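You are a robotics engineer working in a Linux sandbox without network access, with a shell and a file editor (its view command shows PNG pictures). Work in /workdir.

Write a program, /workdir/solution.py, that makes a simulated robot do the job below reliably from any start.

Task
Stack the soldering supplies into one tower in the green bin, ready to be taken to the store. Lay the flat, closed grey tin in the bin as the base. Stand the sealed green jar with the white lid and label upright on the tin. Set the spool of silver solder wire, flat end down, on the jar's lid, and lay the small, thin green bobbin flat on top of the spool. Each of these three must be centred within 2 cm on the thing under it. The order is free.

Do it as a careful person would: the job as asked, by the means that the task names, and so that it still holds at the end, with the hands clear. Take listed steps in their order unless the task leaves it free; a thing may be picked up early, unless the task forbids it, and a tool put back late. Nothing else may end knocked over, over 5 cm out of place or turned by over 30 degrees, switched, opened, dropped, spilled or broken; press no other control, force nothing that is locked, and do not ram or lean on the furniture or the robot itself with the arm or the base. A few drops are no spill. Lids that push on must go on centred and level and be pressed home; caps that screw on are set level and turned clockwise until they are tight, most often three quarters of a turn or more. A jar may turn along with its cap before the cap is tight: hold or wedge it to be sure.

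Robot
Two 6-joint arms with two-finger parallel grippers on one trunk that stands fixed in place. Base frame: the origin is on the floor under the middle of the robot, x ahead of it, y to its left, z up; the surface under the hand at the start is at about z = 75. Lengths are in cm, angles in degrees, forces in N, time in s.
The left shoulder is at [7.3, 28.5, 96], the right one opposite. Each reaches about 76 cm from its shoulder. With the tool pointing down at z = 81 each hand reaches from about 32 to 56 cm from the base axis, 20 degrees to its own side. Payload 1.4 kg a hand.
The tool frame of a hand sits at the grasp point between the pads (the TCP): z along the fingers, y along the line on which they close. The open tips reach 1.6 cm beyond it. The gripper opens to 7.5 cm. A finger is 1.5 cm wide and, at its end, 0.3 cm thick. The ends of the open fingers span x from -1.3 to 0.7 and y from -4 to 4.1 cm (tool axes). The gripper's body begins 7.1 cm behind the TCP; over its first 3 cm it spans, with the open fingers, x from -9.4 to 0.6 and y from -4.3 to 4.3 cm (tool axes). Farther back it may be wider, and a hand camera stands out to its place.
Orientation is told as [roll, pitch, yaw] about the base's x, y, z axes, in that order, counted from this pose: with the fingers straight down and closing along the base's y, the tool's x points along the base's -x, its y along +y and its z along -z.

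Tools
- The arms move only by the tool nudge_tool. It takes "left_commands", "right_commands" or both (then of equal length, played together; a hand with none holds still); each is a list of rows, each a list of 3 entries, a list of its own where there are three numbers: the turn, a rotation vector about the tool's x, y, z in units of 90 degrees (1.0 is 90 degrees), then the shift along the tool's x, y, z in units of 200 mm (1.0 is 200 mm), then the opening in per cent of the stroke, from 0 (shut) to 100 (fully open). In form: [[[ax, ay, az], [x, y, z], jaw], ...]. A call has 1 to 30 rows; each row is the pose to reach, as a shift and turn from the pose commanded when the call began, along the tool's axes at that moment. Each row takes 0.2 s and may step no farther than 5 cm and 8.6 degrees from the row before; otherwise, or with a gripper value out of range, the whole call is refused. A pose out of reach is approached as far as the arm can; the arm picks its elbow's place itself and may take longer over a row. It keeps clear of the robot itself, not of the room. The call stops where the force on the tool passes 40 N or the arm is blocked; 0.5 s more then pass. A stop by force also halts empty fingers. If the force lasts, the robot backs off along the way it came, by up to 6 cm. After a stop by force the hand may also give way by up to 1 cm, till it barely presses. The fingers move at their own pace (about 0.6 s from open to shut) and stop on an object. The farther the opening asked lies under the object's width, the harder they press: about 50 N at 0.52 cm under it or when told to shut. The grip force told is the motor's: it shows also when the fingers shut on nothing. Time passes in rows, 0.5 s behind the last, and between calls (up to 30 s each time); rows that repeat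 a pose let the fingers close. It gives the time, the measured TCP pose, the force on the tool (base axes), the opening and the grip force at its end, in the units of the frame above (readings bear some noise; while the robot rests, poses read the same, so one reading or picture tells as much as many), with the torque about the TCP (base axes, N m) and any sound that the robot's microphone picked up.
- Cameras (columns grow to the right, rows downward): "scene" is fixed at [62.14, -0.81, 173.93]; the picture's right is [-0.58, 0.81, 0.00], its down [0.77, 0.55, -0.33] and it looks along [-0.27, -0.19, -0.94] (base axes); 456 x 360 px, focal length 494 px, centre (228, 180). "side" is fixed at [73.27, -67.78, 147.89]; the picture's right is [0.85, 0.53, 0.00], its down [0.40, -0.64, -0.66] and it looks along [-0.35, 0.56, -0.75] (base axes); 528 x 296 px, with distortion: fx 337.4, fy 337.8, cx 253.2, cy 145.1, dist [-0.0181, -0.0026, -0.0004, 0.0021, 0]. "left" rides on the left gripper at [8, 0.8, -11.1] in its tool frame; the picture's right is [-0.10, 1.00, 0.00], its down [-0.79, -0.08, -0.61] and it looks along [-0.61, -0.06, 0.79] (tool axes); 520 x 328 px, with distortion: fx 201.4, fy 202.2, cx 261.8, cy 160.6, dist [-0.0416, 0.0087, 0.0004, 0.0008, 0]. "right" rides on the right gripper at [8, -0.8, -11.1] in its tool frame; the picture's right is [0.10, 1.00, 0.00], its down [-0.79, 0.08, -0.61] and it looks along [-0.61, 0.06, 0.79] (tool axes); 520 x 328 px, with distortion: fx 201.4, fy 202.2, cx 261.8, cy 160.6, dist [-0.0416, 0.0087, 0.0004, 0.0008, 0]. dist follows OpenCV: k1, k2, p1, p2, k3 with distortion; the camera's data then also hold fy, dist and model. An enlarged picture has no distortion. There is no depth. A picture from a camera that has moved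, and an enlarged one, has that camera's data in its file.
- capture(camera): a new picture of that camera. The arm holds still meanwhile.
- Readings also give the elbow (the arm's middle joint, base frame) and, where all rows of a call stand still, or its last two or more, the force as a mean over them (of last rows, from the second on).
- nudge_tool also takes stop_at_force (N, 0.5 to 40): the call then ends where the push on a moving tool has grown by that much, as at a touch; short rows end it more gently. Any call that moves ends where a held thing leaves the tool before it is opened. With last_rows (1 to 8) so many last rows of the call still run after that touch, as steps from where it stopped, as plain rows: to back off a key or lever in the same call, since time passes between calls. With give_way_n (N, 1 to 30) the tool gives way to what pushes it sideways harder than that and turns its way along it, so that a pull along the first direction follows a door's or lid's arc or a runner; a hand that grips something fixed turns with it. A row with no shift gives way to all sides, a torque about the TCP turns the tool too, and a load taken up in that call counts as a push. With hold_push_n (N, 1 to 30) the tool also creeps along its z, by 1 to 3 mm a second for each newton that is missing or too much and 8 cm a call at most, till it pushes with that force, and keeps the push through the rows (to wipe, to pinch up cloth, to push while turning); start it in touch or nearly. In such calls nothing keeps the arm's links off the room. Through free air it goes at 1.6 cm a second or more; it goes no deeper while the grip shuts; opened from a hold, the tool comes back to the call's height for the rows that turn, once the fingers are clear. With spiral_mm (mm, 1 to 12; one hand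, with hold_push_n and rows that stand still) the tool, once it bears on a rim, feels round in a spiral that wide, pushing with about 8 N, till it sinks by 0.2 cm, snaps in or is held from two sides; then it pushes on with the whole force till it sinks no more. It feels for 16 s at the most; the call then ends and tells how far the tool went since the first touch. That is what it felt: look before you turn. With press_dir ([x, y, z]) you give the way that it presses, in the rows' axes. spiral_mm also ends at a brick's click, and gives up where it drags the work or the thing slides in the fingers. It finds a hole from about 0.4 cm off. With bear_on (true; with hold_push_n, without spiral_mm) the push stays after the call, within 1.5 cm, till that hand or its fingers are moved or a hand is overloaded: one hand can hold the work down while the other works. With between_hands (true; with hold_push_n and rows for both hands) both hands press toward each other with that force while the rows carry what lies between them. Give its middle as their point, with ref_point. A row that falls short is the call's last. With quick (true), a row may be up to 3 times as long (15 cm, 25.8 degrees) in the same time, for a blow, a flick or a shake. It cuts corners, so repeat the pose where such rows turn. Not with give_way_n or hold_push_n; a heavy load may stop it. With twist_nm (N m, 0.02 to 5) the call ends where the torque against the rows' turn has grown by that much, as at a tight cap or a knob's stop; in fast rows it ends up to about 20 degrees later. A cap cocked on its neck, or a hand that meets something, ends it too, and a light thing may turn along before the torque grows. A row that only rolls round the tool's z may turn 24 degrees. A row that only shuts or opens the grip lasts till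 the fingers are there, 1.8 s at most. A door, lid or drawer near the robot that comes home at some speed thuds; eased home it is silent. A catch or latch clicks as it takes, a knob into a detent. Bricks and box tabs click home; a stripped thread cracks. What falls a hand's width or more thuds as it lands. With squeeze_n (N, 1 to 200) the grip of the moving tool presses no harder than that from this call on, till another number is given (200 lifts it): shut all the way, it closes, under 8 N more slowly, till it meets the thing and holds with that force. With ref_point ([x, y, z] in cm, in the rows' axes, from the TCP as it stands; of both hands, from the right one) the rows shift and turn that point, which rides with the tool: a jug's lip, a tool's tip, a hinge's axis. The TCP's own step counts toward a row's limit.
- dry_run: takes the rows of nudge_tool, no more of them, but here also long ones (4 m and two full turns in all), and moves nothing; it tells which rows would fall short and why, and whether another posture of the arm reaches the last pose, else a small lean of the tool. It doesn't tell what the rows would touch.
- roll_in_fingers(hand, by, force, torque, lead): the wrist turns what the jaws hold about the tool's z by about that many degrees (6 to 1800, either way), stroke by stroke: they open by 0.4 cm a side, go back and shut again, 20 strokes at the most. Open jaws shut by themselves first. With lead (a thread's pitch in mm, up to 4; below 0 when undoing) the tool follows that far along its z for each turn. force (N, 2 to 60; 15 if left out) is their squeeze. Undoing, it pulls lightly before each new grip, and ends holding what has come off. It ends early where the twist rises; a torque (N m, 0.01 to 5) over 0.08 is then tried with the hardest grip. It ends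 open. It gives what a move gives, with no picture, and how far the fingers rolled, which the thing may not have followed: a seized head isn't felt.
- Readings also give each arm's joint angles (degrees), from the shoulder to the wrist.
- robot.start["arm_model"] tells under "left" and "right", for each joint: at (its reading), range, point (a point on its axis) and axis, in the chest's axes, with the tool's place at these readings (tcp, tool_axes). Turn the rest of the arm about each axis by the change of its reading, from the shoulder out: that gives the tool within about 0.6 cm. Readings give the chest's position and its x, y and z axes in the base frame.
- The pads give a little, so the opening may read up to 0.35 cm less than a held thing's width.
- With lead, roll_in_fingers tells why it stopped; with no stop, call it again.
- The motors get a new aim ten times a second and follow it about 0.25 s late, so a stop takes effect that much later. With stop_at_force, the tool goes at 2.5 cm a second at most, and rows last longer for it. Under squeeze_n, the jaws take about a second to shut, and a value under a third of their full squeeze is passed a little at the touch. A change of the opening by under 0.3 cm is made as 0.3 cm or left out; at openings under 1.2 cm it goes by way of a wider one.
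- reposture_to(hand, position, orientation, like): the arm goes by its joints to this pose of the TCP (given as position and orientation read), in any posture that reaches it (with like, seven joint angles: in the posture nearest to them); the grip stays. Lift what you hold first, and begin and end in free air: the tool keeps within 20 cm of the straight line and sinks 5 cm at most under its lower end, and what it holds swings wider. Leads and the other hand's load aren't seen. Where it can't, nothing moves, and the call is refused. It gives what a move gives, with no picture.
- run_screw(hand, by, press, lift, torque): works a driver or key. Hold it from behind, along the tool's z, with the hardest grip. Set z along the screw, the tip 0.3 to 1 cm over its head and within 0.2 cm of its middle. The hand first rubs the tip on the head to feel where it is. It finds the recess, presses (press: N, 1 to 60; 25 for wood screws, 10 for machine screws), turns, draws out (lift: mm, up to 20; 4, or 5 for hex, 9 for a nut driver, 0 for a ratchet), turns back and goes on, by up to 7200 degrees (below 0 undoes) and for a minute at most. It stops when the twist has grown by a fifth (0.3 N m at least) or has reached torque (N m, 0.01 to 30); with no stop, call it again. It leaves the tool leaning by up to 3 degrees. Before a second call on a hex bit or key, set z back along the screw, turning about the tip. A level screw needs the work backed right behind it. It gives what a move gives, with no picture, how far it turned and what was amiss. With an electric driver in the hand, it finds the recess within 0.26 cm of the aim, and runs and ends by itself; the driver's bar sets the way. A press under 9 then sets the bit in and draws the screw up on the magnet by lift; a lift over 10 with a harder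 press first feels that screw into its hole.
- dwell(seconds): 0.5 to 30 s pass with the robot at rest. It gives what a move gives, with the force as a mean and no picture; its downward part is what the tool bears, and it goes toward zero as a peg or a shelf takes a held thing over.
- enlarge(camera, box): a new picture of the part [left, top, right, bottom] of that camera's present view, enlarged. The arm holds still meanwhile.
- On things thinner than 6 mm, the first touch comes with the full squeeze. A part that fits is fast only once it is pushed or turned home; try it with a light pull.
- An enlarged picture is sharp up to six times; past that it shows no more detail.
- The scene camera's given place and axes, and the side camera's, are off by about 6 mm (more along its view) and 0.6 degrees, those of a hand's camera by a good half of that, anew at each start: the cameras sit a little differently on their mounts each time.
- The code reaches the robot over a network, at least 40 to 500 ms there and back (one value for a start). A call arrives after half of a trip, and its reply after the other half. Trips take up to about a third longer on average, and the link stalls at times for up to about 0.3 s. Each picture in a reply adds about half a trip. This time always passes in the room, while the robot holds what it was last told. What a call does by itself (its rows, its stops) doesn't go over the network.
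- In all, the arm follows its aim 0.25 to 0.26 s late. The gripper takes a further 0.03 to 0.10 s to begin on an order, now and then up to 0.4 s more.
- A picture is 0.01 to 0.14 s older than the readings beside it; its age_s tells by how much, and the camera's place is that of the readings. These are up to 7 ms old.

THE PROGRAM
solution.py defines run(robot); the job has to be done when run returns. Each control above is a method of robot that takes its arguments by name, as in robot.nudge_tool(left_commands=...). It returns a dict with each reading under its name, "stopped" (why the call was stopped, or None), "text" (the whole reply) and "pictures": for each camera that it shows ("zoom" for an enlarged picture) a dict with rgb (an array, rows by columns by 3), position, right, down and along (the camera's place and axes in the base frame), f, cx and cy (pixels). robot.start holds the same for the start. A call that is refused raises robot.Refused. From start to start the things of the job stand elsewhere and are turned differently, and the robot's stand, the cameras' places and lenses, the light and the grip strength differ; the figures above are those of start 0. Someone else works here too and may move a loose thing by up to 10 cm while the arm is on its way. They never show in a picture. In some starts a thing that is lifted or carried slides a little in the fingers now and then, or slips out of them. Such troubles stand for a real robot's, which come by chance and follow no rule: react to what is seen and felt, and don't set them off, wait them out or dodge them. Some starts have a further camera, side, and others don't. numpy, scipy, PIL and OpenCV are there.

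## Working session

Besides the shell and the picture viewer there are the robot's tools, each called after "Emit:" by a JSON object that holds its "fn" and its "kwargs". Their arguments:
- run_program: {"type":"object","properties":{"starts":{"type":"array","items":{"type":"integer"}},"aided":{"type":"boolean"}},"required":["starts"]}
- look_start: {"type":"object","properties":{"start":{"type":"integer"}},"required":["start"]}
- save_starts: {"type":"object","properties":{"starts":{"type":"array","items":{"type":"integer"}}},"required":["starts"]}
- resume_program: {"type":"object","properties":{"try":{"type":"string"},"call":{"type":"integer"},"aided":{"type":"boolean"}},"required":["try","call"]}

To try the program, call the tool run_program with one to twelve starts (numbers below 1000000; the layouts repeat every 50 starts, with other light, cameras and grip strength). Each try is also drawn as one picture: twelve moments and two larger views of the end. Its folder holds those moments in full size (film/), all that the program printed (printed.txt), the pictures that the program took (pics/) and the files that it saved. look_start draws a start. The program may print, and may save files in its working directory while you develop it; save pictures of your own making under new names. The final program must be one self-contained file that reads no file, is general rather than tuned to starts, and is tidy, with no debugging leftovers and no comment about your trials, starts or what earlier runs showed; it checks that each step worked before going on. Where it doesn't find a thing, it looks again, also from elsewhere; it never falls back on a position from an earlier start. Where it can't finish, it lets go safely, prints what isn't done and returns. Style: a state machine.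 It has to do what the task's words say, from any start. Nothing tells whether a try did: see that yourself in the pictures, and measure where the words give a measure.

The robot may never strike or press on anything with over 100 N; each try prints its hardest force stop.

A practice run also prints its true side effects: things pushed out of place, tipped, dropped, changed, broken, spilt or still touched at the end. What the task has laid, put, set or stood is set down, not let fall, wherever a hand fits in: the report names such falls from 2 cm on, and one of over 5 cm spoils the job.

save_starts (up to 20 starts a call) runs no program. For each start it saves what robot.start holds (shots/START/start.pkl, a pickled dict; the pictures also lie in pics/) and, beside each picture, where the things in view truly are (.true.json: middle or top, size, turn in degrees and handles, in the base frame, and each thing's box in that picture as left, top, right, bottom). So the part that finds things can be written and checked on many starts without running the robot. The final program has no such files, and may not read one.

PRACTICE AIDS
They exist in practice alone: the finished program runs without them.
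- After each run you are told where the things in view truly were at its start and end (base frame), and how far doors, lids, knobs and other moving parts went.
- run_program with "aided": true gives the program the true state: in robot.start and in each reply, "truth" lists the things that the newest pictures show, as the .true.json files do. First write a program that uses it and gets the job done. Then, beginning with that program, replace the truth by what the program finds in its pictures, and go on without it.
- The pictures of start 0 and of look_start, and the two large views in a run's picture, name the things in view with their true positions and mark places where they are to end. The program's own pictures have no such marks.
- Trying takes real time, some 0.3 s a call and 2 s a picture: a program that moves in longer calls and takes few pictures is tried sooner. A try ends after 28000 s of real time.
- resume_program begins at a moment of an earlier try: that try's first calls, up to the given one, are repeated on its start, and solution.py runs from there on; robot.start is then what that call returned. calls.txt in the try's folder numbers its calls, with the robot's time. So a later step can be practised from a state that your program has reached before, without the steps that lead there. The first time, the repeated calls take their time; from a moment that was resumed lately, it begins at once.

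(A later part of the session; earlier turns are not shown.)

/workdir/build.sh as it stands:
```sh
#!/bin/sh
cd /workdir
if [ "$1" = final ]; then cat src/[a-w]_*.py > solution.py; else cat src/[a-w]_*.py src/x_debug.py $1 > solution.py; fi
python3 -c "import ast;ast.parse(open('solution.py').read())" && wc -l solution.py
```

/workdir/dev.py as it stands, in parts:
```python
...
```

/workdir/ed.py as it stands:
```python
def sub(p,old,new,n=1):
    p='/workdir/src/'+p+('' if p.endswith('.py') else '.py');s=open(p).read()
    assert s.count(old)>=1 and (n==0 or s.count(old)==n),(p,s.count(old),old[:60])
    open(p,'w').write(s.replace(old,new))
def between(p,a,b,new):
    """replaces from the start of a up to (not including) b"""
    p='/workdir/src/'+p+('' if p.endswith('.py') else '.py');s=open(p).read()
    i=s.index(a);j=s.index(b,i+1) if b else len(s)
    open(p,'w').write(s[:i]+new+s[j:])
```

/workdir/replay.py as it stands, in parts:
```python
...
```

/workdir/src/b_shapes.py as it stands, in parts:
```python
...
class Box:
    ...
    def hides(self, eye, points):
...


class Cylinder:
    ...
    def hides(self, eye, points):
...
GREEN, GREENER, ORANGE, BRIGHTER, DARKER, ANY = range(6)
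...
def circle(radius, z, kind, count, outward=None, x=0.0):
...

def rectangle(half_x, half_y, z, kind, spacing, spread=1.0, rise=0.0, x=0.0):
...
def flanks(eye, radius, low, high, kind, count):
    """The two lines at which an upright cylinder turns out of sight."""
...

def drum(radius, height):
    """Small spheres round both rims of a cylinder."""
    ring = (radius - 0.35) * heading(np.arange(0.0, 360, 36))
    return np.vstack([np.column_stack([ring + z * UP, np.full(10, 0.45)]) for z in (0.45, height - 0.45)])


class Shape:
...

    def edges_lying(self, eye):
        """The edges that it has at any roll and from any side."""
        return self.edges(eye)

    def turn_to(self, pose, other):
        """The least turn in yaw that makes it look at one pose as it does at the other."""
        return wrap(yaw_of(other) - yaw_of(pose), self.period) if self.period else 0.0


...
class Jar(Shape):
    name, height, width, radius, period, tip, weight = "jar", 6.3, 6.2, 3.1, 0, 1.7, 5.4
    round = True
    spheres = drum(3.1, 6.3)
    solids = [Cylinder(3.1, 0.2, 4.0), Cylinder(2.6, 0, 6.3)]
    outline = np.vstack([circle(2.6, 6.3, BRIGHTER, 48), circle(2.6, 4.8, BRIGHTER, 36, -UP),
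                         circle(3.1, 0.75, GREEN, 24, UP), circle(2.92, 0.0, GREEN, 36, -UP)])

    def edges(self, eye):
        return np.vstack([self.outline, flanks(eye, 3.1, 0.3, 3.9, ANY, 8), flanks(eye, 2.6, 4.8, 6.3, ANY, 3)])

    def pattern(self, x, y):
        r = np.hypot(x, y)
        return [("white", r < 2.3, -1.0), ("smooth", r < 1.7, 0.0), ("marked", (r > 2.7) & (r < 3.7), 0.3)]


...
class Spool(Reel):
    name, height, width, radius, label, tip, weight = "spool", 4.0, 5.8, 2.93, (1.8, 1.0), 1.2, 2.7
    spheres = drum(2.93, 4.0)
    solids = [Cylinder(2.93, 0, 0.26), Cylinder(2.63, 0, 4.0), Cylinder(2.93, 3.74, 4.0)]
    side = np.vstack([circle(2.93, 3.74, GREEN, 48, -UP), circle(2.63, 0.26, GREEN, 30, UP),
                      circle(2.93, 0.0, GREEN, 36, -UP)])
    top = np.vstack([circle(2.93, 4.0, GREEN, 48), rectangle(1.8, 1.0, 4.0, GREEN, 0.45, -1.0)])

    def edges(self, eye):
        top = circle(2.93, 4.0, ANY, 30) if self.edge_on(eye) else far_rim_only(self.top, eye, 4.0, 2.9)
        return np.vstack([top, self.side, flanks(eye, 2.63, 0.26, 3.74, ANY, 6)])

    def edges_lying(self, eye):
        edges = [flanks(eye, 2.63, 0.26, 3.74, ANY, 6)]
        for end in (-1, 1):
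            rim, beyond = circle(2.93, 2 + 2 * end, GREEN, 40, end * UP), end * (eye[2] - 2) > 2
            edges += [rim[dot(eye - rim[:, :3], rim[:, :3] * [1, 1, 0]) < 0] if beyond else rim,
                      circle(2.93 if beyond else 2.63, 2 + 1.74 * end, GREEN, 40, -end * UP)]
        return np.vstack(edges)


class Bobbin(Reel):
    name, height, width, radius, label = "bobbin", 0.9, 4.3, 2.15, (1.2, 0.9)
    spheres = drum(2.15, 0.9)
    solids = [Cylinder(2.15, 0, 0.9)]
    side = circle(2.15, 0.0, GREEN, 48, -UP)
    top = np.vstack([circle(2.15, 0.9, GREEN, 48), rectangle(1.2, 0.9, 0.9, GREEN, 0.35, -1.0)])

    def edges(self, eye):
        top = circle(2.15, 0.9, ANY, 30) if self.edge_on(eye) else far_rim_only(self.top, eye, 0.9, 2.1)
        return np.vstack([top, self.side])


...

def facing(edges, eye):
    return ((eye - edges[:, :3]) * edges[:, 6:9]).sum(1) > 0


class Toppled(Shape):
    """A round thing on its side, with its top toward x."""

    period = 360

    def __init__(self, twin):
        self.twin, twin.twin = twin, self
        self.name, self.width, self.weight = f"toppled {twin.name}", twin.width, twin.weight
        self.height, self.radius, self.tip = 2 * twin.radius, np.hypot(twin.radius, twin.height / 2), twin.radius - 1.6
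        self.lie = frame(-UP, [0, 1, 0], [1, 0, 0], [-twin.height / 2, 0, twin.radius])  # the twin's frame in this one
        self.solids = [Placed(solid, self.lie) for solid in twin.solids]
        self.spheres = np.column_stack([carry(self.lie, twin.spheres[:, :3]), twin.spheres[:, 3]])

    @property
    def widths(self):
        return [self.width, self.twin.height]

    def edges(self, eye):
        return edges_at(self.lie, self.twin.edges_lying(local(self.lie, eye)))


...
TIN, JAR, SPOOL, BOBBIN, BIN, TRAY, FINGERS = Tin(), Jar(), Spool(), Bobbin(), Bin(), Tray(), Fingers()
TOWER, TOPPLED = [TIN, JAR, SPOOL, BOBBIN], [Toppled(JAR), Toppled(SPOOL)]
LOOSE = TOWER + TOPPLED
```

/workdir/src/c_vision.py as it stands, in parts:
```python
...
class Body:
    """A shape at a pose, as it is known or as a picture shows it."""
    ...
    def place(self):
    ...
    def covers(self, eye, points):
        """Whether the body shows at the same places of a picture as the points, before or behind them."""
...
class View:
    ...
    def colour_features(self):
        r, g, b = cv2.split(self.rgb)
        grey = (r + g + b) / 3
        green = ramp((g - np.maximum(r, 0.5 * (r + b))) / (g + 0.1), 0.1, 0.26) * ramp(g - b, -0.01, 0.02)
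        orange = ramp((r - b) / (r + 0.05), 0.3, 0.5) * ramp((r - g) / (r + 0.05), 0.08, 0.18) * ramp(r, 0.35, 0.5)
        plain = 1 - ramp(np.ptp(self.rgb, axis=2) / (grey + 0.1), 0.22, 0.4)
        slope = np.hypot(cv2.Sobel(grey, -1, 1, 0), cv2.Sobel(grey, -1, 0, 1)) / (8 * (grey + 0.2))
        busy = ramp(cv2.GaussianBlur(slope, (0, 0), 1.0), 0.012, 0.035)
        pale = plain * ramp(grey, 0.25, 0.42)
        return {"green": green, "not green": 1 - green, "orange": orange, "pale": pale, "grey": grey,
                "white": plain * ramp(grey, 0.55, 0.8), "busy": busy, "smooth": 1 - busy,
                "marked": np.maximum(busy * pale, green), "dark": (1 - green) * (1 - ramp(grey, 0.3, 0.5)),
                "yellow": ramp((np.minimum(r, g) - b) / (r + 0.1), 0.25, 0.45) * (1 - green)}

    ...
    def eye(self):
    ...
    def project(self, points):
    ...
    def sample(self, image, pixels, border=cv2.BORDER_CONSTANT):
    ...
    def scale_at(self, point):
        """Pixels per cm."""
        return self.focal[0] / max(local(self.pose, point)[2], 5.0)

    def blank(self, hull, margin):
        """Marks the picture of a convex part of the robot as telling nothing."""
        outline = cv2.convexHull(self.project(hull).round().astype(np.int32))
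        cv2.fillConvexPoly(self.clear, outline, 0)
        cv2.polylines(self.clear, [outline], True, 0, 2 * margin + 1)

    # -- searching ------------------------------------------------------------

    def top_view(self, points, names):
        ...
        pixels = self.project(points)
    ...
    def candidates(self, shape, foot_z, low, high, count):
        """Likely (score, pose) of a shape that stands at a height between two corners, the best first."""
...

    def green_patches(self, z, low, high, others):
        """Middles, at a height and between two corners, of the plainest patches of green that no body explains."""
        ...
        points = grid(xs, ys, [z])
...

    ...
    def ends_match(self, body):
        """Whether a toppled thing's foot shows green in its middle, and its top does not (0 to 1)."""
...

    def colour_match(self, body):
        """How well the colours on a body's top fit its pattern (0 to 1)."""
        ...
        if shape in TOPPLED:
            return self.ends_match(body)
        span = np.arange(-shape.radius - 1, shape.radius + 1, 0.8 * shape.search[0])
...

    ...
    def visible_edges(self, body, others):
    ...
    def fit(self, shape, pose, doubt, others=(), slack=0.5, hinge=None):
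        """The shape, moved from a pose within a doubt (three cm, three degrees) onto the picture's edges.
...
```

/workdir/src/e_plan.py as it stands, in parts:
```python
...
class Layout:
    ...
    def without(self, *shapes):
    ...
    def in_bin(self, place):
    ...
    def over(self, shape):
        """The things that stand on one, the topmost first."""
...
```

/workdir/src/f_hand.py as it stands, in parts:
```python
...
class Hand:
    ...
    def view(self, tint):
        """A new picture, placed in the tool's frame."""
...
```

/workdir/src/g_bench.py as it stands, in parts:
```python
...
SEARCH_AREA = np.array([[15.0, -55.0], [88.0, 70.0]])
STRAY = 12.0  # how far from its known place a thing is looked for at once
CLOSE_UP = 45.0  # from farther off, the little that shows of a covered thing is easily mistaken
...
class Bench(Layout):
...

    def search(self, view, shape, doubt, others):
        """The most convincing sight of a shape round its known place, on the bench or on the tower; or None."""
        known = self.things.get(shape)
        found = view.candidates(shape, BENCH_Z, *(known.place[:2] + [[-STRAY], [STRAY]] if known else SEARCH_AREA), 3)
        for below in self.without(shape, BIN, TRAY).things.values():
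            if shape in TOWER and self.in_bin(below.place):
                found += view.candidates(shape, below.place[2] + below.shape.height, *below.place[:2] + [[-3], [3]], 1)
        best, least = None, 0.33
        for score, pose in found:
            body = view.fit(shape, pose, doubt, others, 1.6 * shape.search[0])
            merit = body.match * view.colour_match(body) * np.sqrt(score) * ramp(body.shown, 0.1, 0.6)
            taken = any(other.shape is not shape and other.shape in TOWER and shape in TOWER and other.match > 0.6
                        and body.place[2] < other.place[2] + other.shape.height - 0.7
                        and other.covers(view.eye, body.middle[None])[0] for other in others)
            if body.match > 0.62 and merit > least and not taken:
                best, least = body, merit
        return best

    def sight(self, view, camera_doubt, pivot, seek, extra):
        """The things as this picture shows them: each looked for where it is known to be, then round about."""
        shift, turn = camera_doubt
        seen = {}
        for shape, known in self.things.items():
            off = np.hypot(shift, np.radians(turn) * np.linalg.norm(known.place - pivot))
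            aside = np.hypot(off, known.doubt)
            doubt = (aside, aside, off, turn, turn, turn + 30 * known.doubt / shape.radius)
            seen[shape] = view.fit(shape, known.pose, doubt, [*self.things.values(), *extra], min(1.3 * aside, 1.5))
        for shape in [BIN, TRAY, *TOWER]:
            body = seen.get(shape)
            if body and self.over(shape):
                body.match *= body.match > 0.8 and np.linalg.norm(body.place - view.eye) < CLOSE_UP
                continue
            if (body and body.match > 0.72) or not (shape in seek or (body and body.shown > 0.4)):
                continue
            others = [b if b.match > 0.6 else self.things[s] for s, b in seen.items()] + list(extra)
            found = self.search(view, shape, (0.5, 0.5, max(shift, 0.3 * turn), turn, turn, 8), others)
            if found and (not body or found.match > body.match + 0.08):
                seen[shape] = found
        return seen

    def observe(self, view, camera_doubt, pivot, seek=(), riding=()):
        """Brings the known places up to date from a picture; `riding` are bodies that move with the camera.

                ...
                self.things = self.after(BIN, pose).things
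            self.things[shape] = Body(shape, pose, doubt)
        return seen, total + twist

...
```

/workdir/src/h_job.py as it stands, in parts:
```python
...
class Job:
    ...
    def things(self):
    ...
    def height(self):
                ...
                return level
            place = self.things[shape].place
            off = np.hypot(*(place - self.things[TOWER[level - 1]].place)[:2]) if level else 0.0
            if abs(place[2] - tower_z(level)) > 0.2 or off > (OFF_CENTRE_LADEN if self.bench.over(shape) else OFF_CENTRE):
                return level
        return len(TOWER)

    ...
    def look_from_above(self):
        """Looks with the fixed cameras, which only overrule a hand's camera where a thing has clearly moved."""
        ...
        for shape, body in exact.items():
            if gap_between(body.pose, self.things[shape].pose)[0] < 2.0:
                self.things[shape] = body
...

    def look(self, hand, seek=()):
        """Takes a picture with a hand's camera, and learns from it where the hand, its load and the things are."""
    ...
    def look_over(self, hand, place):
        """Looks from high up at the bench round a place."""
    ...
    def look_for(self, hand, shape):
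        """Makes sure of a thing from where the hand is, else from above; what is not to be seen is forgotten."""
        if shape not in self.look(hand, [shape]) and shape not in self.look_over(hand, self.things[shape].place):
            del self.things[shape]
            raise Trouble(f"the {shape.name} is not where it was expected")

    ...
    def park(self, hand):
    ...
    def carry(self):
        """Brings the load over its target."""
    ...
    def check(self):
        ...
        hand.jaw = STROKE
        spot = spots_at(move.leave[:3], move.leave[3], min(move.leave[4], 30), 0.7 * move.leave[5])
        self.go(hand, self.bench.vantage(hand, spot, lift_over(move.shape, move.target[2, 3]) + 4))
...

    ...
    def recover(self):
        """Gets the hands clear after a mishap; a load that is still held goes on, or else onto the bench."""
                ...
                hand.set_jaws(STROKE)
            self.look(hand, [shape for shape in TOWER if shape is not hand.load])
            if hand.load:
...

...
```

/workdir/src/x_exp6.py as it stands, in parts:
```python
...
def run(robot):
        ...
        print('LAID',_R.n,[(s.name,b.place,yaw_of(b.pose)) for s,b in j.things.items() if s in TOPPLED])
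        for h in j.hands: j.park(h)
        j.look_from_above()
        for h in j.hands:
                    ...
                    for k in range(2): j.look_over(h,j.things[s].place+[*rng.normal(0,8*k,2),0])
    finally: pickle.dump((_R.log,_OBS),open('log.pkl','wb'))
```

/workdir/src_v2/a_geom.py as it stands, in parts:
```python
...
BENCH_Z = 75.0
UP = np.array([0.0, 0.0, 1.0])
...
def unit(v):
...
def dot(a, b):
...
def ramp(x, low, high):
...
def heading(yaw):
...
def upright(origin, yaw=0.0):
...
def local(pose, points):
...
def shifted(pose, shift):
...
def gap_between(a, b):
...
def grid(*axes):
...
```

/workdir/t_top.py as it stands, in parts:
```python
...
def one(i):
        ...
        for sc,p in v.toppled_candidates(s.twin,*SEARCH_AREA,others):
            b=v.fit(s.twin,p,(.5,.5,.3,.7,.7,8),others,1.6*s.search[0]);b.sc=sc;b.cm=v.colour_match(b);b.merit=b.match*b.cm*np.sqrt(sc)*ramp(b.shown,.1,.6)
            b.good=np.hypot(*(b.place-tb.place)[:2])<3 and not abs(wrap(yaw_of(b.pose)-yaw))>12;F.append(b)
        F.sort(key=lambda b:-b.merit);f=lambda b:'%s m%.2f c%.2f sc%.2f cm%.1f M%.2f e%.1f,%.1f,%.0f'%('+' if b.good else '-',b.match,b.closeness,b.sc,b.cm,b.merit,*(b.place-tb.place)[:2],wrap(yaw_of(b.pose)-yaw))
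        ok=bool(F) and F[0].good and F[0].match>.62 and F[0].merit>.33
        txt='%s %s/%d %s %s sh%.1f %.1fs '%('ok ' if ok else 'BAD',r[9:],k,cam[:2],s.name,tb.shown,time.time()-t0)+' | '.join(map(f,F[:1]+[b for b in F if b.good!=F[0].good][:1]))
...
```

```bash
cd /workdir && cat > /tmp/e3.py <<'EOF'
from ed import *
sub('b_shapes','''    def edges_lying(self, eye):
        """The edges that it has at any roll and from any side."""
        return self.edges(eye)

''','')
sub('b_shapes','''def drum(radius, height):''','''def end_rim(eye, radius, z, end, kind):
    """The rim of a cylinder's lower or upper end (-1, 1), less the part where both that end and the side show."""
    rim = circle(radius, z, kind, 40, end * UP)
    return rim[~(facing(rim, eye) & facing(circle(radius, z, kind, 40), eye))]


def facing(edges, eye):
    return dot(eye - edges[:, :3], edges[:, 6:9]) > 0


def rings(*rows):
    """Points round the circles of each (radius, z)."""
    return np.vstack([radius * heading(np.arange(0.0, 360, 60 / radius)) + z * UP for radius, z in rows])


def drum(radius, height):''')
between('b_shapes','''def facing(edges, eye):
    return ((eye''','class Toppled','')
between('b_shapes','''    def edges_lying(self, eye):
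        edges = [flanks(eye, 2.63''','class Bobbin','''    def edges_lying(self, eye):
        return np.vstack([flanks(eye, 2.63, 0.26, 3.74, ANY, 6)]
                         + [end_rim(eye, 2.93, 2 + 2 * end, end, GREEN) for end in (-1, 1)]
                         + [circle(2.93 if end * (eye[2] - 2) > 2 else 2.63, 2 + 1.74 * end, GREEN, 30, -end * UP)
                            for end in (-1, 1)])


''')
sub('b_shapes','''    top = np.vstack([circle(2.93, 4.0, GREEN, 48), rectangle(1.8, 1.0, 4.0, GREEN, 0.45, -1.0)])
''','''    top = np.vstack([circle(2.93, 4.0, GREEN, 48), rectangle(1.8, 1.0, 4.0, GREEN, 0.45, -1.0)])
    skin = [("near green", rings((1.5, 0), (2.6, 0), (2.93, 0.13)), 0.1), ("green", rings((0.5, 0)), 0.3),
            ("near green", rings((2.6, 4), (2.93, 3.87)), 0.1), ("not green", rings((0.5, 4)), 0.3),
            ("not green", rings((2.63, 1), (2.63, 2), (2.63, 3)), 0.0)]
''')
sub('b_shapes','''                         circle(3.1, 0.75, GREEN, 24, UP), circle(2.92, 0.0, GREEN, 36, -UP)])
''','''                         circle(3.1, 0.75, GREEN, 24, UP), circle(2.92, 0.0, GREEN, 36, -UP)])
    skin = [("near green", rings((1.4, 0), (2.6, 0), (3.1, 0.4)), -0.5), ("busy", rings((2.6, 4.7)), 0.4),
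            ("marked", rings((3.1, 1.6), (3.1, 2.6), (3.1, 3.6)), 0.2), ("pale", rings((2.6, 5.6), (1.8, 6.3)), -0.5)]
''')
sub('b_shapes','''flanks(eye, 2.6, 4.8, 6.3, ANY, 3)])
''','''flanks(eye, 2.6, 4.8, 6.3, ANY, 3)])

    def edges_lying(self, eye):
        edges = self.edges(eye)
        return np.vstack([edges[edges[:, 2] > 0], end_rim(eye, 3.0, 0.08, -1, GREEN), circle(2.6, 4.5, GREEN, 24, UP)])
''')
between('c_vision','    def green_patches(','    def colour_match(','''    def unexplained(self, bodies):
        """The parts of the picture that show neither the robot nor any of these bodies."""
        free = self.clear.copy()
        for body in bodies:
            outline = carry(body.pose, body.shape.edges(local(body.pose, self.eye))[:, :3])
            self.blank(outline, int(0.6 * self.scale_at(body.middle)), free)
        return free

    def green_patches(self, free, z, low, high):
        """Middles, at a height and between two corners, of the patches of green that are of a thing's size."""
        xs, ys = (np.arange(a, b, 0.2) for a, b in zip(low, high))
        green = self.sample(self.features["green"] * free, self.project(grid(xs, ys, [z]).reshape(len(xs), -1, 3))) > 0.4
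        _, labels, boxes, _ = cv2.connectedComponentsWithStats(cv2.dilate(green.astype(np.uint8), np.ones((15, 15))))
        return [np.array([xs[i + tall // 2], ys[j + wide // 2], z]) for label, (j, i, wide, tall, _) in enumerate(boxes)
                if 20 < green[labels == label].sum() < 3000]

    def skin_match(self, body, free, shifts):
        """How well the colours on a toppled body and round it fit (0 to 1), at each of these shifts."""
        twin, pose = body.shape.twin, body.pose @ body.shape.lie
        edges = self.visible_edges(body, [])[::2]
        outward = unit(np.cross(edges[:, 3:6], edges[:, :3] - self.eye))
        halo = np.vstack([edges[:, :3] + way * outward for way in (-0.5, 0.5)])
        parts = [("not green", halo[~body.covers(self.eye, halo)], -1.0)]
        for name, points, least in twin.skin:
            points = carry(pose, points)
            parts.append((name, points[~body.hides(self.eye, points + 0.03 * (body.middle - points) / 3)], least))
        score = np.ones(len(shifts))
        for name, points, least in (part for part in parts if len(part[1])):
            pixels = self.project(points + shifts[:, None])
            known = self.sample(free, pixels)
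            share = (known * self.sample(self.features[name], pixels) + 0.6 * (1 - known)).mean(1)
            score *= np.maximum(least + (1 - least) * share, 0)
        return score

    def toppled_candidates(self, shape, low, high, others):
        """Likely (score, pose) of a toppled shape, tried at all yaws round each patch of green that is unexplained."""
        free, shifts, found = self.unexplained(others), grid(*[np.arange(-3.6, 3.7, 0.4)] * 2, [0]), []
        for middle in self.green_patches(free, BENCH_Z + shape.height / 2, low, high):
            poses = upright(middle - shape.height / 2 * UP, np.arange(0, 360, 10))
            scores = np.array([self.skin_match(Body(shape, pose), free, shifts) for pose in poses])
            best = scores.max(1)
            peaks = best * (best >= np.maximum(np.roll(best, 1), np.roll(best, -1)))
            found += [(best[k], shifted(poses[k], shifts[scores[k].argmax()]))
                      for k in np.argsort(-peaks)[:3] if peaks[k] > max(0.12, 0.6 * best.max())]
        return found

''')
sub('c_vision','''            return self.ends_match(body)''','''            return np.sqrt(self.skin_match(Body(shape, body.pose), self.clear, np.zeros((1, 3)))[0])''')
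between('c_vision','    def blank(self','    # -- searching','''    def blank(self, hull, margin, mask=None):
        """Marks the picture of something convex as telling nothing."""
        outline, mask = cv2.convexHull(self.project(hull).round().astype(np.int32)), self.clear if mask is None else mask
        cv2.fillConvexPoly(mask, outline, 0)
        cv2.polylines(mask, [outline], True, 0, 2 * margin + 1)

''')
sub('c_vision','''        return {"green": green, "not green": 1 - green, "orange": orange, "pale": pale, "grey": grey,
''','''        return {"green": green, "not green": 1 - green, "near green": cv2.dilate(ramp(green, 0, 0.6), np.ones((3, 3))),
                "orange": orange, "pale": pale, "grey": grey,
''')
EOF
PYTHONPATH=. python3 /tmp/e3.py; python3 t_top.py
```

```text
BAD 70/101 si jar sh1.0 0.2s - m0.63 c0.33 sc0.86 cm0.9 M0.50 e0.6,-1.6,-44
BAD 70/101 si spool sh1.0 0.4s + m0.55 c0.43 sc0.29 cm0.5 M0.15 e-0.3,-0.2,-3 | - m0.50 c0.30 sc0.16 cm0.4 M0.09 e-3.8,34.2,-116
BAD 70/109 le spool sh1.0 0.2s + m0.55 c0.41 sc0.24 cm0.5 M0.14 e-0.2,0.8,-2 | - m0.42 c0.19 sc0.27 cm0.5 M0.11 e0.5,1.2,128
BAD 76/66 le jar sh1.0 0.4s - m0.31 c0.18 sc0.19 cm0.5 M0.06 e-1.6,1.4,-53 | + m0.35 c0.20 sc0.25 cm0.3 M0.06 e-0.3,1.6,-0
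BAD 76/69 le jar sh1.0 0.0s 
BAD 76/79 ri spool sh1.0 0.4s - m0.96 c0.68 sc0.92 cm1.0 M0.92 e0.8,-0.0,180 | + m0.96 c0.68 sc0.90 cm1.0 M0.91 e0.8,-0.0,-0
BAD 76/82 ri spool sh1.0 0.5s - m0.92 c0.65 sc0.69 cm1.0 M0.76 e0.9,-0.3,-180 | + m0.92 c0.65 sc0.65 cm1.0 M0.74 e0.9,-0.3,0
BAD 76/101 sc spool sh1.0 0.0s 
BAD 76/102 si spool sh1.0 0.3s - m0.45 c0.29 sc0.30 cm0.5 M0.14 e0.3,-0.5,126
BAD 76/106 le spool sh1.0 0.3s + m0.63 c0.55 sc0.36 cm0.6 M0.23 e1.2,-0.4,0 | - m0.32 c0.21 sc0.22 cm0.5 M0.07 e1.1,-0.7,90
BAD 76/108 le spool sh1.0 0.2s + m0.37 c0.32 sc0.12 cm0.4 M0.05 e1.5,-1.5,0
BAD 76/110 le spool sh1.0 0.2s + m0.41 c0.34 sc0.14 cm0.4 M0.06 e1.2,-0.1,0
BAD 76/115 ri jar sh1.0 0.2s + m0.73 c0.56 sc0.41 cm0.6 M0.30 e0.6,-0.4,1 | - m0.37 c0.19 sc0.32 cm0.5 M0.10 e0.8,0.7,-76
BAD 77/36 le jar sh1.0 0.2s 
BAD 77/39 le jar sh0.7 0.0s 
BAD 77/82 sc spool sh1.0 0.2s - m0.25 c0.15 sc0.13 cm0.3 M0.03 e-0.4,0.1,-76
BAD 77/85 le jar sh1.0 0.2s + m0.50 c0.34 sc0.17 cm0.4 M0.08 e-0.8,-0.7,12
BAD 77/87 le jar sh1.0 0.2s + m0.79 c0.67 sc0.35 cm0.6 M0.26 e-0.6,-0.3,0 | - m0.50 c0.27 sc0.30 cm0.6 M0.16 e-0.4,-0.2,-15
BAD 77/89 le spool sh1.0 0.2s - m0.42 c0.22 sc0.28 cm0.5 M0.11 e-0.7,-2.1,86
BAD 77/91 le spool sh1.0 0.3s - m0.44 c0.25 sc0.23 cm0.5 M0.10 e-0.5,-1.3,85
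BAD 79/79 le jar sh1.0 0.2s + m0.82 c0.67 sc0.12 cm0.7 M0.20 e-1.0,-0.8,-1 | - m0.40 c0.23 sc0.12 cm0.4 M0.06 e0.0,-5.8,-129
BAD 79/82 le jar sh0.8 0.2s + m0.83 c0.65 sc0.25 cm0.6 M0.23 e-1.2,-0.9,-1 | - m0.48 c0.30 sc0.22 cm0.4 M0.10 e-0.6,0.9,-59
BAD 79/101 sc spool sh1.0 0.3s + m0.54 c0.34 sc0.42 cm0.6 M0.22 e-1.6,-0.2,1
BAD 79/102 si spool sh1.0 0.3s - m0.43 c0.34 sc0.21 cm0.5 M0.09 e-0.1,-0.2,178
BAD 79/104 le jar sh1.0 0.2s 
BAD 79/104 le spool sh1.0 0.3s - m0.74 c0.55 sc0.54 cm0.8 M0.44 e-0.9,-0.6,-179 | + m0.71 c0.52 sc0.42 cm0.5 M0.23 e-0.8,-0.6,1
BAD 79/106 le jar sh1.0 0.3s - m0.58 c0.32 sc0.16 cm0.4 M0.10 e36.2,12.3,-50
BAD 79/106 le spool sh1.0 0.3s - m0.89 c0.73 sc0.53 cm0.8 M0.49 e-0.9,-0.4,-180 | + m0.89 c0.73 sc0.53 cm0.7 M0.45 e-0.9,-0.4,0
BAD 79/108 le jar sh0.8 0.2s - m0.58 c0.34 sc0.34 cm0.6 M0.19 e1.4,-0.9,35 | + m0.48 c0.27 sc0.34 cm0.5 M0.15 e-1.0,0.2,1
BAD 79/110 le spool sh1.0 0.2s - m0.82 c0.56 sc0.57 cm0.8 M0.51 e-1.1,-0.7,-180 | + m0.82 c0.57 sc0.36 cm0.5 M0.24 e-1.1,-0.7,0
BAD 79/117 ri jar sh1.0 0.3s + m0.84 c0.62 sc0.22 cm0.7 M0.26 e-1.2,-0.5,-1 | - m0.32 c0.18 sc0.14 cm0.4 M0.04 e0.1,-3.7,-117
BAD 79/119 ri spool sh1.0 0.3s - m0.77 c0.43 sc0.46 cm0.7 M0.36 e-1.0,-0.5,-178 | + m0.78 c0.44 sc0.47 cm0.7 M0.36 e-0.9,-0.4,2
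BAD 82/100 sc spool sh1.0 0.2s + m0.57 c0.44 sc0.34 cm0.6 M0.19 e0.3,0.6,-2
BAD 82/101 si spool sh1.0 0.2s - m0.34 c0.25 sc0.28 cm0.5 M0.10 e-0.6,0.6,179 | + m0.30 c0.22 sc0.31 cm0.3 M0.05 e-0.7,0.6,-2
jar 59 73 [0.7  0.79 0.82]
spool 28 48 [0.72 0.82 0.87]
```

View /workdir/pics/a.png

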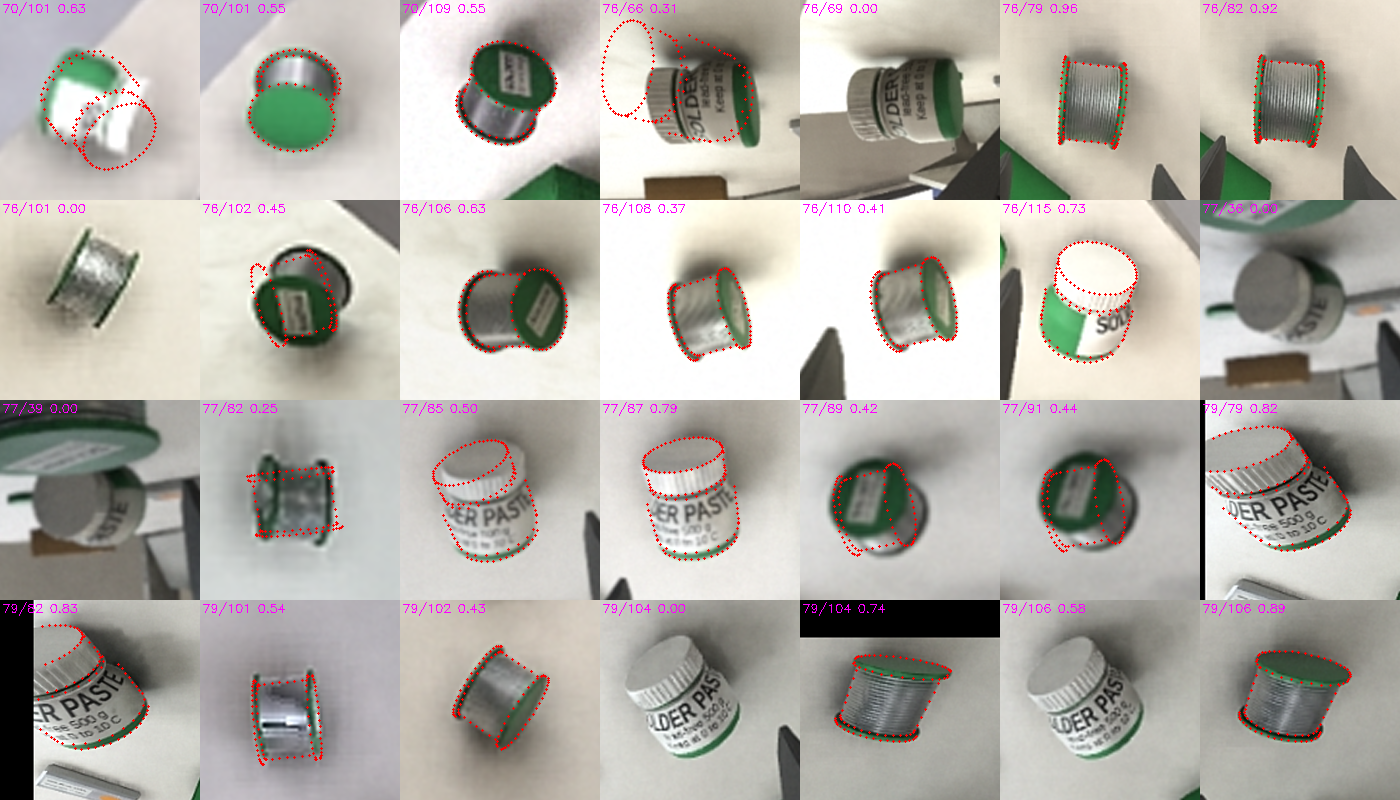

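```bash
cd /workdir && cat > /tmp/e4.py <<'EOF'
from ed import *
sub('c_vision','points[~body.hides(self.eye, points + 0.03 * (body.middle - points) / 3)]','points[~body.hides(self.eye, points)]')
sub('c_vision','np.sqrt(self.skin_match(Body(shape, body.pose), self.clear, np.zeros((1, 3)))[0])','ramp(self.skin_match(Body(shape, body.pose), self.clear, np.zeros((1, 3)))[0], 0, 0.38)')
between('g_bench','    def search(self','    def observe(','''    def search(self, view, shape, doubt, others):
        """The most convincing sight of a shape round its known place, on the bench or on the tower; or None."""
        known = self.things.get(shape) or self.things.get(shape.twin)
        area = known.place[:2] + [[-STRAY], [STRAY]] if known else SEARCH_AREA
        found = view.toppled_candidates(shape, *area, others) if shape in TOPPLED else view.candidates(shape, BENCH_Z, *area, 3)
        for below in self.without(shape, BIN, TRAY, *TOPPLED).things.values():
            if shape in TOWER and self.in_bin(below.place):
                found += view.candidates(shape, below.place[2] + below.shape.height, *below.place[:2] + [[-3], [3]], 1)
        best, least = None, 0.33
        for score, pose in found:
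            body = view.fit(shape, pose, doubt, others, 1.6 * shape.search[0])
            merit = body.match * view.colour_match(body, others) * np.sqrt(score) * ramp(body.shown, 0.1, 0.6)
            taken = any(other.shape in LOOSE and shape in LOOSE and other.match > 0.6
                        and body.place[2] < other.place[2] + other.shape.height - 0.7
                        and other.covers(view.eye, body.middle[None])[0] for other in others)
            if body.match > (0.68 if shape in TOPPLED else 0.62) and merit > least and not taken:
                best, least = body, merit
        return best

    def sight(self, view, camera_doubt, pivot, seek, extra):
        """The things as this picture shows them: each looked for where it is known to be, then round about.

        A thing that is not known to stand is also looked for on its side.
        """
        shift, turn = camera_doubt
        seen, others = {}, [*self.things.values(), *extra]
        for shape, known in self.things.items():
            off = np.hypot(shift, np.radians(turn) * np.linalg.norm(known.place - pivot))
            aside = np.hypot(off, known.doubt)
            doubt = (aside, aside, off, turn, turn, turn + 30 * known.doubt / shape.radius)
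            seen[shape] = view.fit(shape, known.pose, doubt, others, min(1.3 * aside, 1.5))
            if shape in TOPPLED:
                seen[shape].match *= view.colour_match(seen[shape], others)
        for shape in [BIN, TRAY, *TOWER, *(s for s in TOPPLED if s.twin not in self.things)]:
            forms, body = {shape, shape.twin}, seen.get(shape) or seen.get(shape.twin)
            if body and self.over(shape):
                body.match *= body.match > 0.8 and np.linalg.norm(body.place - view.eye) < CLOSE_UP
                continue
            if (body and body.match > 0.72) or not (forms & set(seek) or (body and body.shown > 0.4)):
                continue
            others = [b if b.match > 0.6 else self.things[s] for s, b in seen.items() if s not in forms] + list(extra)
            found = self.search(view, shape, (0.5, 0.5, max(shift, 0.3 * turn), turn, turn, 8), others)
            if found and (not body or found.match > body.match + 0.08):
                seen.pop(shape.twin, None)
                seen[shape] = found
        return seen

''')
sub('g_bench','''            self.things[shape] = Body(shape, pose, doubt)''','''            self.things.pop(shape.twin, None)
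            self.things[shape] = Body(shape, pose, doubt)''')
sub('c_vision','def colour_match(self, body):','def colour_match(self, body, others):')
sub('c_vision','''            return ramp(self.skin_match(Body(shape, body.pose), self.clear, np.zeros((1, 3)))[0], 0, 0.38)''','''            free = self.unexplained(other for other in others if other.shape is not shape)
            return ramp(self.skin_match(shape, body.pose, free, np.zeros((1, 3)))[0], 0, 0.36)''')
sub('c_vision','''    def skin_match(self, body, free, shifts):
        """How well the colours on a toppled body and round it fit (0 to 1), at each of these shifts."""
        twin, pose = body.shape.twin, body.pose @ body.shape.lie
''','''    def skin_match(self, shape, pose, free, shifts):
        """How well the colours on a toppled shape and round it fit (0 to 1), at each of these shifts from a pose."""
        body = Body(shape, pose)
''')
sub('c_vision','''in twin.skin:
            points = carry(pose, points)''','''in shape.twin.skin:
            points = carry(pose @ shape.lie, points)''')
sub('c_vision','self.skin_match(Body(shape, pose), free, shifts)','self.skin_match(shape, pose, free, shifts)')
sub('c_vision','''            share = (known * self.sample(self.features[name], pixels) + 0.6 * (1 - known)).mean(1)
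            score *= np.maximum(least + (1 - least) * share, 0)''','''            fit = least + (1 - least) * self.sample(self.features[name], pixels)
            score *= np.maximum((known * fit + 0.7 * (1 - known)).mean(1), 0)''')
sub('h_job','''            if gap_between(body.pose, self.things[shape].pose)[0] < 2.0:''','''            if shape in self.things and gap_between(body.pose, self.things[shape].pose)[0] < 2.0:''')
sub('h_job','''        if shape not in self.look(hand, [shape]) and shape not in self.look_over(hand, self.things[shape].place):
            del self.things[shape]
''','''        place = self.things[shape].place
        if shape not in self.look(hand, [shape]) and shape not in self.look_over(hand, place):
            self.things.pop(shape, None)
''')
sub('h_job','''self.look(hand, [shape for shape in TOWER if shape is not hand.load])''','''self.look(hand, [] if hand.load else TOWER)''')
sub('h_job','min(move.leave[4], 30)','np.clip(move.leave[4], 0, 30)')
EOF
PYTHONPATH=. python3 /tmp/e4.py; sed -i 's/v.colour_match(b)/v.colour_match(b,others)/; s/match>.62/match>.68/' t_top.py; python3 t_top.py | awk '{print}' | grep -E "^(jar|spool)|s - m0.(6[5-9]|[7-9])"; grep -n "colour_match" *.py | cut -c1-80;  python3 replay.py 18/41 55 | tail -12 | cut -c1-200;  python3 replay.py 18/48 80 | tail -9 | cut -c1-200
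```

```text
BAD 70/101 si jar sh1.0 0.3s - m0.70 c0.41 sc0.76 cm1.0 M0.61 e-0.5,-0.3,12
BAD 76/79 ri spool sh1.0 0.4s - m0.96 c0.68 sc0.91 cm1.0 M0.92 e0.8,-0.0,180 | + m0.96 c0.68 sc0.91 cm1.0 M0.92 e0.8,-0.0,-0
BAD 76/82 ri spool sh1.0 0.4s - m0.92 c0.64 sc0.70 cm1.0 M0.77 e0.9,-0.2,-179 | + m0.92 c0.64 sc0.65 cm1.0 M0.74 e0.9,-0.2,0
BAD 79/104 le spool sh1.0 0.3s - m0.74 c0.55 sc0.54 cm1.0 M0.55 e-0.9,-0.6,-179 | + m0.71 c0.52 sc0.38 cm0.7 M0.30 e-0.8,-0.6,1
BAD 79/110 le spool sh1.0 0.3s - m0.82 c0.56 sc0.61 cm1.0 M0.64 e-1.1,-0.7,-180 | + m0.82 c0.57 sc0.40 cm0.7 M0.36 e-1.1,-0.7,0
BAD 79/117 ri spool sh1.0 0.3s - m0.71 c0.43 sc0.60 cm1.0 M0.55 e-0.9,0.1,-178 | + m0.71 c0.42 sc0.56 cm1.0 M0.53 e-1.0,-0.0,2
BAD 79/119 ri spool sh1.0 0.3s - m0.77 c0.43 sc0.42 cm1.0 M0.50 e-1.0,-0.5,-178 | + m0.57 c0.29 sc0.50 cm1.0 M0.40 e-1.9,-1.7,5
BAD 82/81 le spool sh1.0 0.3s - m0.93 c0.65 sc0.84 cm1.0 M0.85 e0.2,0.1,-180 | + m0.93 c0.65 sc0.81 cm1.0 M0.84 e0.2,0.1,0
BAD 82/109 le spool sh1.0 0.3s - m0.85 c0.61 sc0.69 cm1.0 M0.70 e0.3,0.5,179 | + m0.85 c0.61 sc0.69 cm1.0 M0.70 e0.3,0.5,-1
jar 60 73 [0.73 0.79 0.82]
spool 26 48 [0.74 0.83 0.88]
solution.py:629:    def colour_match(self, body):
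solution.py:1611:            merit = body.match * view.colour_match(body) * np.s
t_fixed.py:12:                R.setdefault(sh.name,[]).append((s,c=='side',sc,b.
t_top.py:22:            b=v.fit(s.twin,p,(.5,.5,.3,.7,.7,8),others,1.6*s.search[
  #48 l to(1) [ 36.8   3.3  90.3 -41.7  23.9   0.1] err [ 0.  -0.   0.6] 0.7 lead [0.2 0.  0.2] [-0.2 -0.1  0.1]
  #49 jaws 7.5 -> 7.46 F0.0 z90.93
  #50 look [-0.  0. -0.] [ 0.   0.1 -0.1] bin m0.98 s0.8 e-0.3,+1.2 | bob m0.93 s1.0 e-0.2,+1.2 | tin m0.88 s1.0 e-0.3,+1.3 | JAR m0.77 s1.0 e-0.3,+0.7
  #51 l to(1) [26. 50. 95. 35.  5.  0.] err [-0.  -0.2 -0.1] 0.5 lead [-0.   0.3 -0. ] [0.1 0.6 0.1]
  #53 look [ 0.1 -0.3  0.3] [ 0.1 -0.1  0.4] bin m0.88 s1.0 | tra m0.99 s1.0 | bob m0.92 s1.0 e-0.2,+1.2 | spo m0.75 s1.0 e-0.4,+1.2 | tin m0.98 s1.0 e-0.3,+1.3 | JAR m0.84 s1.0 e-0.4,+0.8
  #53 look [0.2 0.2 0. ] [ 0.2 -0.2  0. ] bin m0.81 s1.0 | tra m1.00 s1.0 | bob m0.96 s1.0 e-0.2,+1.1 | spo m0.82 s0.8 e-0.4,+1.3 | tin m0.96 s0.9 e-0.3,+1.2 | JAR m0.80 s1.0 e-0.4,+0.8
[survey -> CHOOSE] t=112 cpu=9 front 29.5 bin[53.1  6.2 75. ] tra[47.8 41.9 75. ] bob[ 45.4 -15.8  75. ] spo[45.1 20.5 75. ] tin[53.5  6.7 75.4] JAR[35.3 -4.7 75. ] mounts [[7.91, 1.04, -10.91], [7.63
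right hand, toppled jar: stand it up
[choose -> APPROACH] t=112 cpu=11 cost 12.5 take [35. -5. 78. 84. 52.  0.] leave [ 45. -28.  78. -72. -38.   0.]
  #54 r to(1) [34.5 -5.6 86.7 84.  52.   0. ] err [  4.7 -19.9   4.6] 87.0 lead [ 0.1  0.3 -0.1] [ 0.4 -0.2  0.4]
  #55 look [-0.1  0.6  0.6] [0.9 0.2 0. ] bin m0.94 s0.7 e-0.3,+1.2 | tra m1.00 s0.3 | bob m0.95 s1.0 e-0.2,+1.0 | spo m0.77 s0.5 e-0.4,+1.2 | tin m0.90 s0.7 e-0.3,+1.3 | JAR m0.85 s1.0 e-0.3,+0.8
END (56, 'nudge_tool')
  #72 jaws 7.5 -> 7.49 F0.0 z91.95
  #73 look [-0.1 -0.1 -0.1] [ 0.1  0.  -0.2] bin m0.95 s0.8 e+0.5,-0.7 | bob m0.97 s1.0 e+0.4,-0.6 | tin m0.97 s0.9 e+0.6,-0.6
  #74 l to(1) [26. 50. 95. 35.  5.  0.] err [-0.1  0.  -0.1] 0.6 lead [0.  0.2 0. ] [0.1 0.2 0.1]
  #76 look [ 0.1  0.2 -0.5] [0.1 0.3 0.4] bin m0.92 s1.0 | bob m0.95 s1.0 e+0.4,-0.6 | spo m0.66 s1.0 e+0.7,-0.5 | tra m1.00 s1.0 | tin m1.00 s1.0 e+0.6,-0.7 | JAR m0.83 s1.0 e+0.3,-0.7
  #76 look [ 0.  -0.6 -0.1] [ 0.1  0.2 -0.3] bin m0.99 s1.0 | bob m0.95 s1.0 e+0.4,-0.6 | spo m0.69 s1.0 e+0.7,-0.6 | tra m0.99 s1.0 | tin m0.88 s0.7 e+0.6,-0.7 | JAR m0.78 s1.0 e+0.4,-0.7
[survey -> CHOOSE] t=119 cpu=9 front 30.5 bin[60.5  9.7 75. ] bob[46.2 -8.3 75. ] spo[43.7 22.8 75. ] tra[55.6 45.1 75. ] tin[58.9  9.8 75.4] JAR[37.3  1.5 75. ] mounts [[7.47, 0.74, -10.46], [8.33, -
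left hand, toppled jar: stand it up
[choose -> APPROACH] t=119 cpu=11 cost 11.3 take [  37.    2.   78. -131.  -38.    0.] leave [ 38.   8.  78. -35.  52.   0.]
  #77 l to(1) [  36.7    2.4   86.7 -131.1  -38.     0. ] err [-10.9  47.6   8.2] 166.9 lead [ 0.1 -0.3 -0.3] [ 0.2  0.5 -0.3]Traceback (most recent call last):
  File "/workdir/replay.py", line 26, in <module>
    if __name__=='__main__': replay(sys.argv[1],*map(int,sys.argv[2:]))
                             ~~~~~~^^^^^^^^^^^^^^^^^^^^^^^^^^^^^^^^^^^^
  File "/workdir/replay.py", line 23, in replay
    try: j.run()
         ~~~~~^^
  File "<string>", line 1830, in run
  File "<string>", line 2179, in g
  File "<string>", line 1991, in approach
  File "<string>", line 1914, in look_for
  File "<string>", line 1891, in look
  File "<string>", line 1610, in view
KeyError: 'left'
```

```bash
cd /workdir && cat > /tmp/e5.py <<'EOF'
from ed import *
sub('b_shapes','("green", rings((0.5, 0)), 0.3)','("near green", rings((0.5, 0)), 0.3)')
sub('b_shapes','("not green", rings((0.5, 4)), 0.3)','("pale", rings((0.5, 4)), 0.3)')
between('x_exp6',"        for h in j.hands: j.park(h)\n        j.look_from_above()","    finally:","""        for s in TOPPLED: j.things.pop(s,None)
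        j.recover();j.run()
""")
EOF
PYTHONPATH=. python3 /tmp/e5.py; python3 t_top.py | grep -E "^(jar|spool)|s - m0.(6[5-9]|[7-9])"; ./build.sh src/x_exp6.py
```

```text
BAD 70/101 si jar sh1.0 0.3s - m0.70 c0.41 sc0.76 cm1.0 M0.61 e-0.5,-0.3,12
BAD 76/79 ri spool sh1.0 0.5s - m0.96 c0.68 sc0.91 cm1.0 M0.92 e0.8,-0.0,180 | + m0.96 c0.68 sc0.91 cm1.0 M0.92 e0.8,-0.0,-0
BAD 76/82 ri spool sh1.0 0.5s - m0.92 c0.64 sc0.70 cm1.0 M0.77 e0.9,-0.2,-179 | + m0.92 c0.64 sc0.65 cm1.0 M0.74 e0.9,-0.2,0
BAD 79/104 le spool sh1.0 0.3s - m0.74 c0.55 sc0.57 cm1.0 M0.56 e-0.9,-0.6,-179 | + m0.71 c0.52 sc0.42 cm0.9 M0.41 e-0.8,-0.6,1
BAD 79/110 le spool sh1.0 0.3s - m0.82 c0.56 sc0.56 cm1.0 M0.61 e-1.1,-0.7,-180 | + m0.82 c0.56 sc0.48 cm0.9 M0.53 e-1.1,-0.7,0
BAD 79/117 ri spool sh1.0 0.3s - m0.71 c0.43 sc0.60 cm1.0 M0.55 e-0.9,0.1,-178 | + m0.71 c0.42 sc0.56 cm1.0 M0.53 e-1.0,-0.0,2
BAD 79/119 ri spool sh1.0 0.3s - m0.77 c0.43 sc0.59 cm1.0 M0.59 e-1.0,-0.5,-178 | + m0.57 c0.29 sc0.52 cm1.0 M0.41 e-1.9,-1.7,5
BAD 82/81 le spool sh1.0 0.2s - m0.93 c0.65 sc0.84 cm1.0 M0.85 e0.2,0.1,-180 | + m0.93 c0.65 sc0.81 cm1.0 M0.84 e0.2,0.1,0
BAD 82/107 le spool sh1.0 0.3s - m0.83 c0.50 sc0.68 cm1.0 M0.68 e0.4,0.8,-179 | + m0.83 c0.50 sc0.61 cm1.0 M0.65 e0.4,0.8,1
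BAD 82/109 le spool sh1.0 0.3s - m0.85 c0.61 sc0.69 cm1.0 M0.70 e0.3,0.5,179 | + m0.85 c0.61 sc0.69 cm1.0 M0.70 e0.3,0.5,-1
jar 60 73 [0.73 0.79 0.82]
spool 25 48 [0.74 0.83 0.88]
2264 solution.py
```

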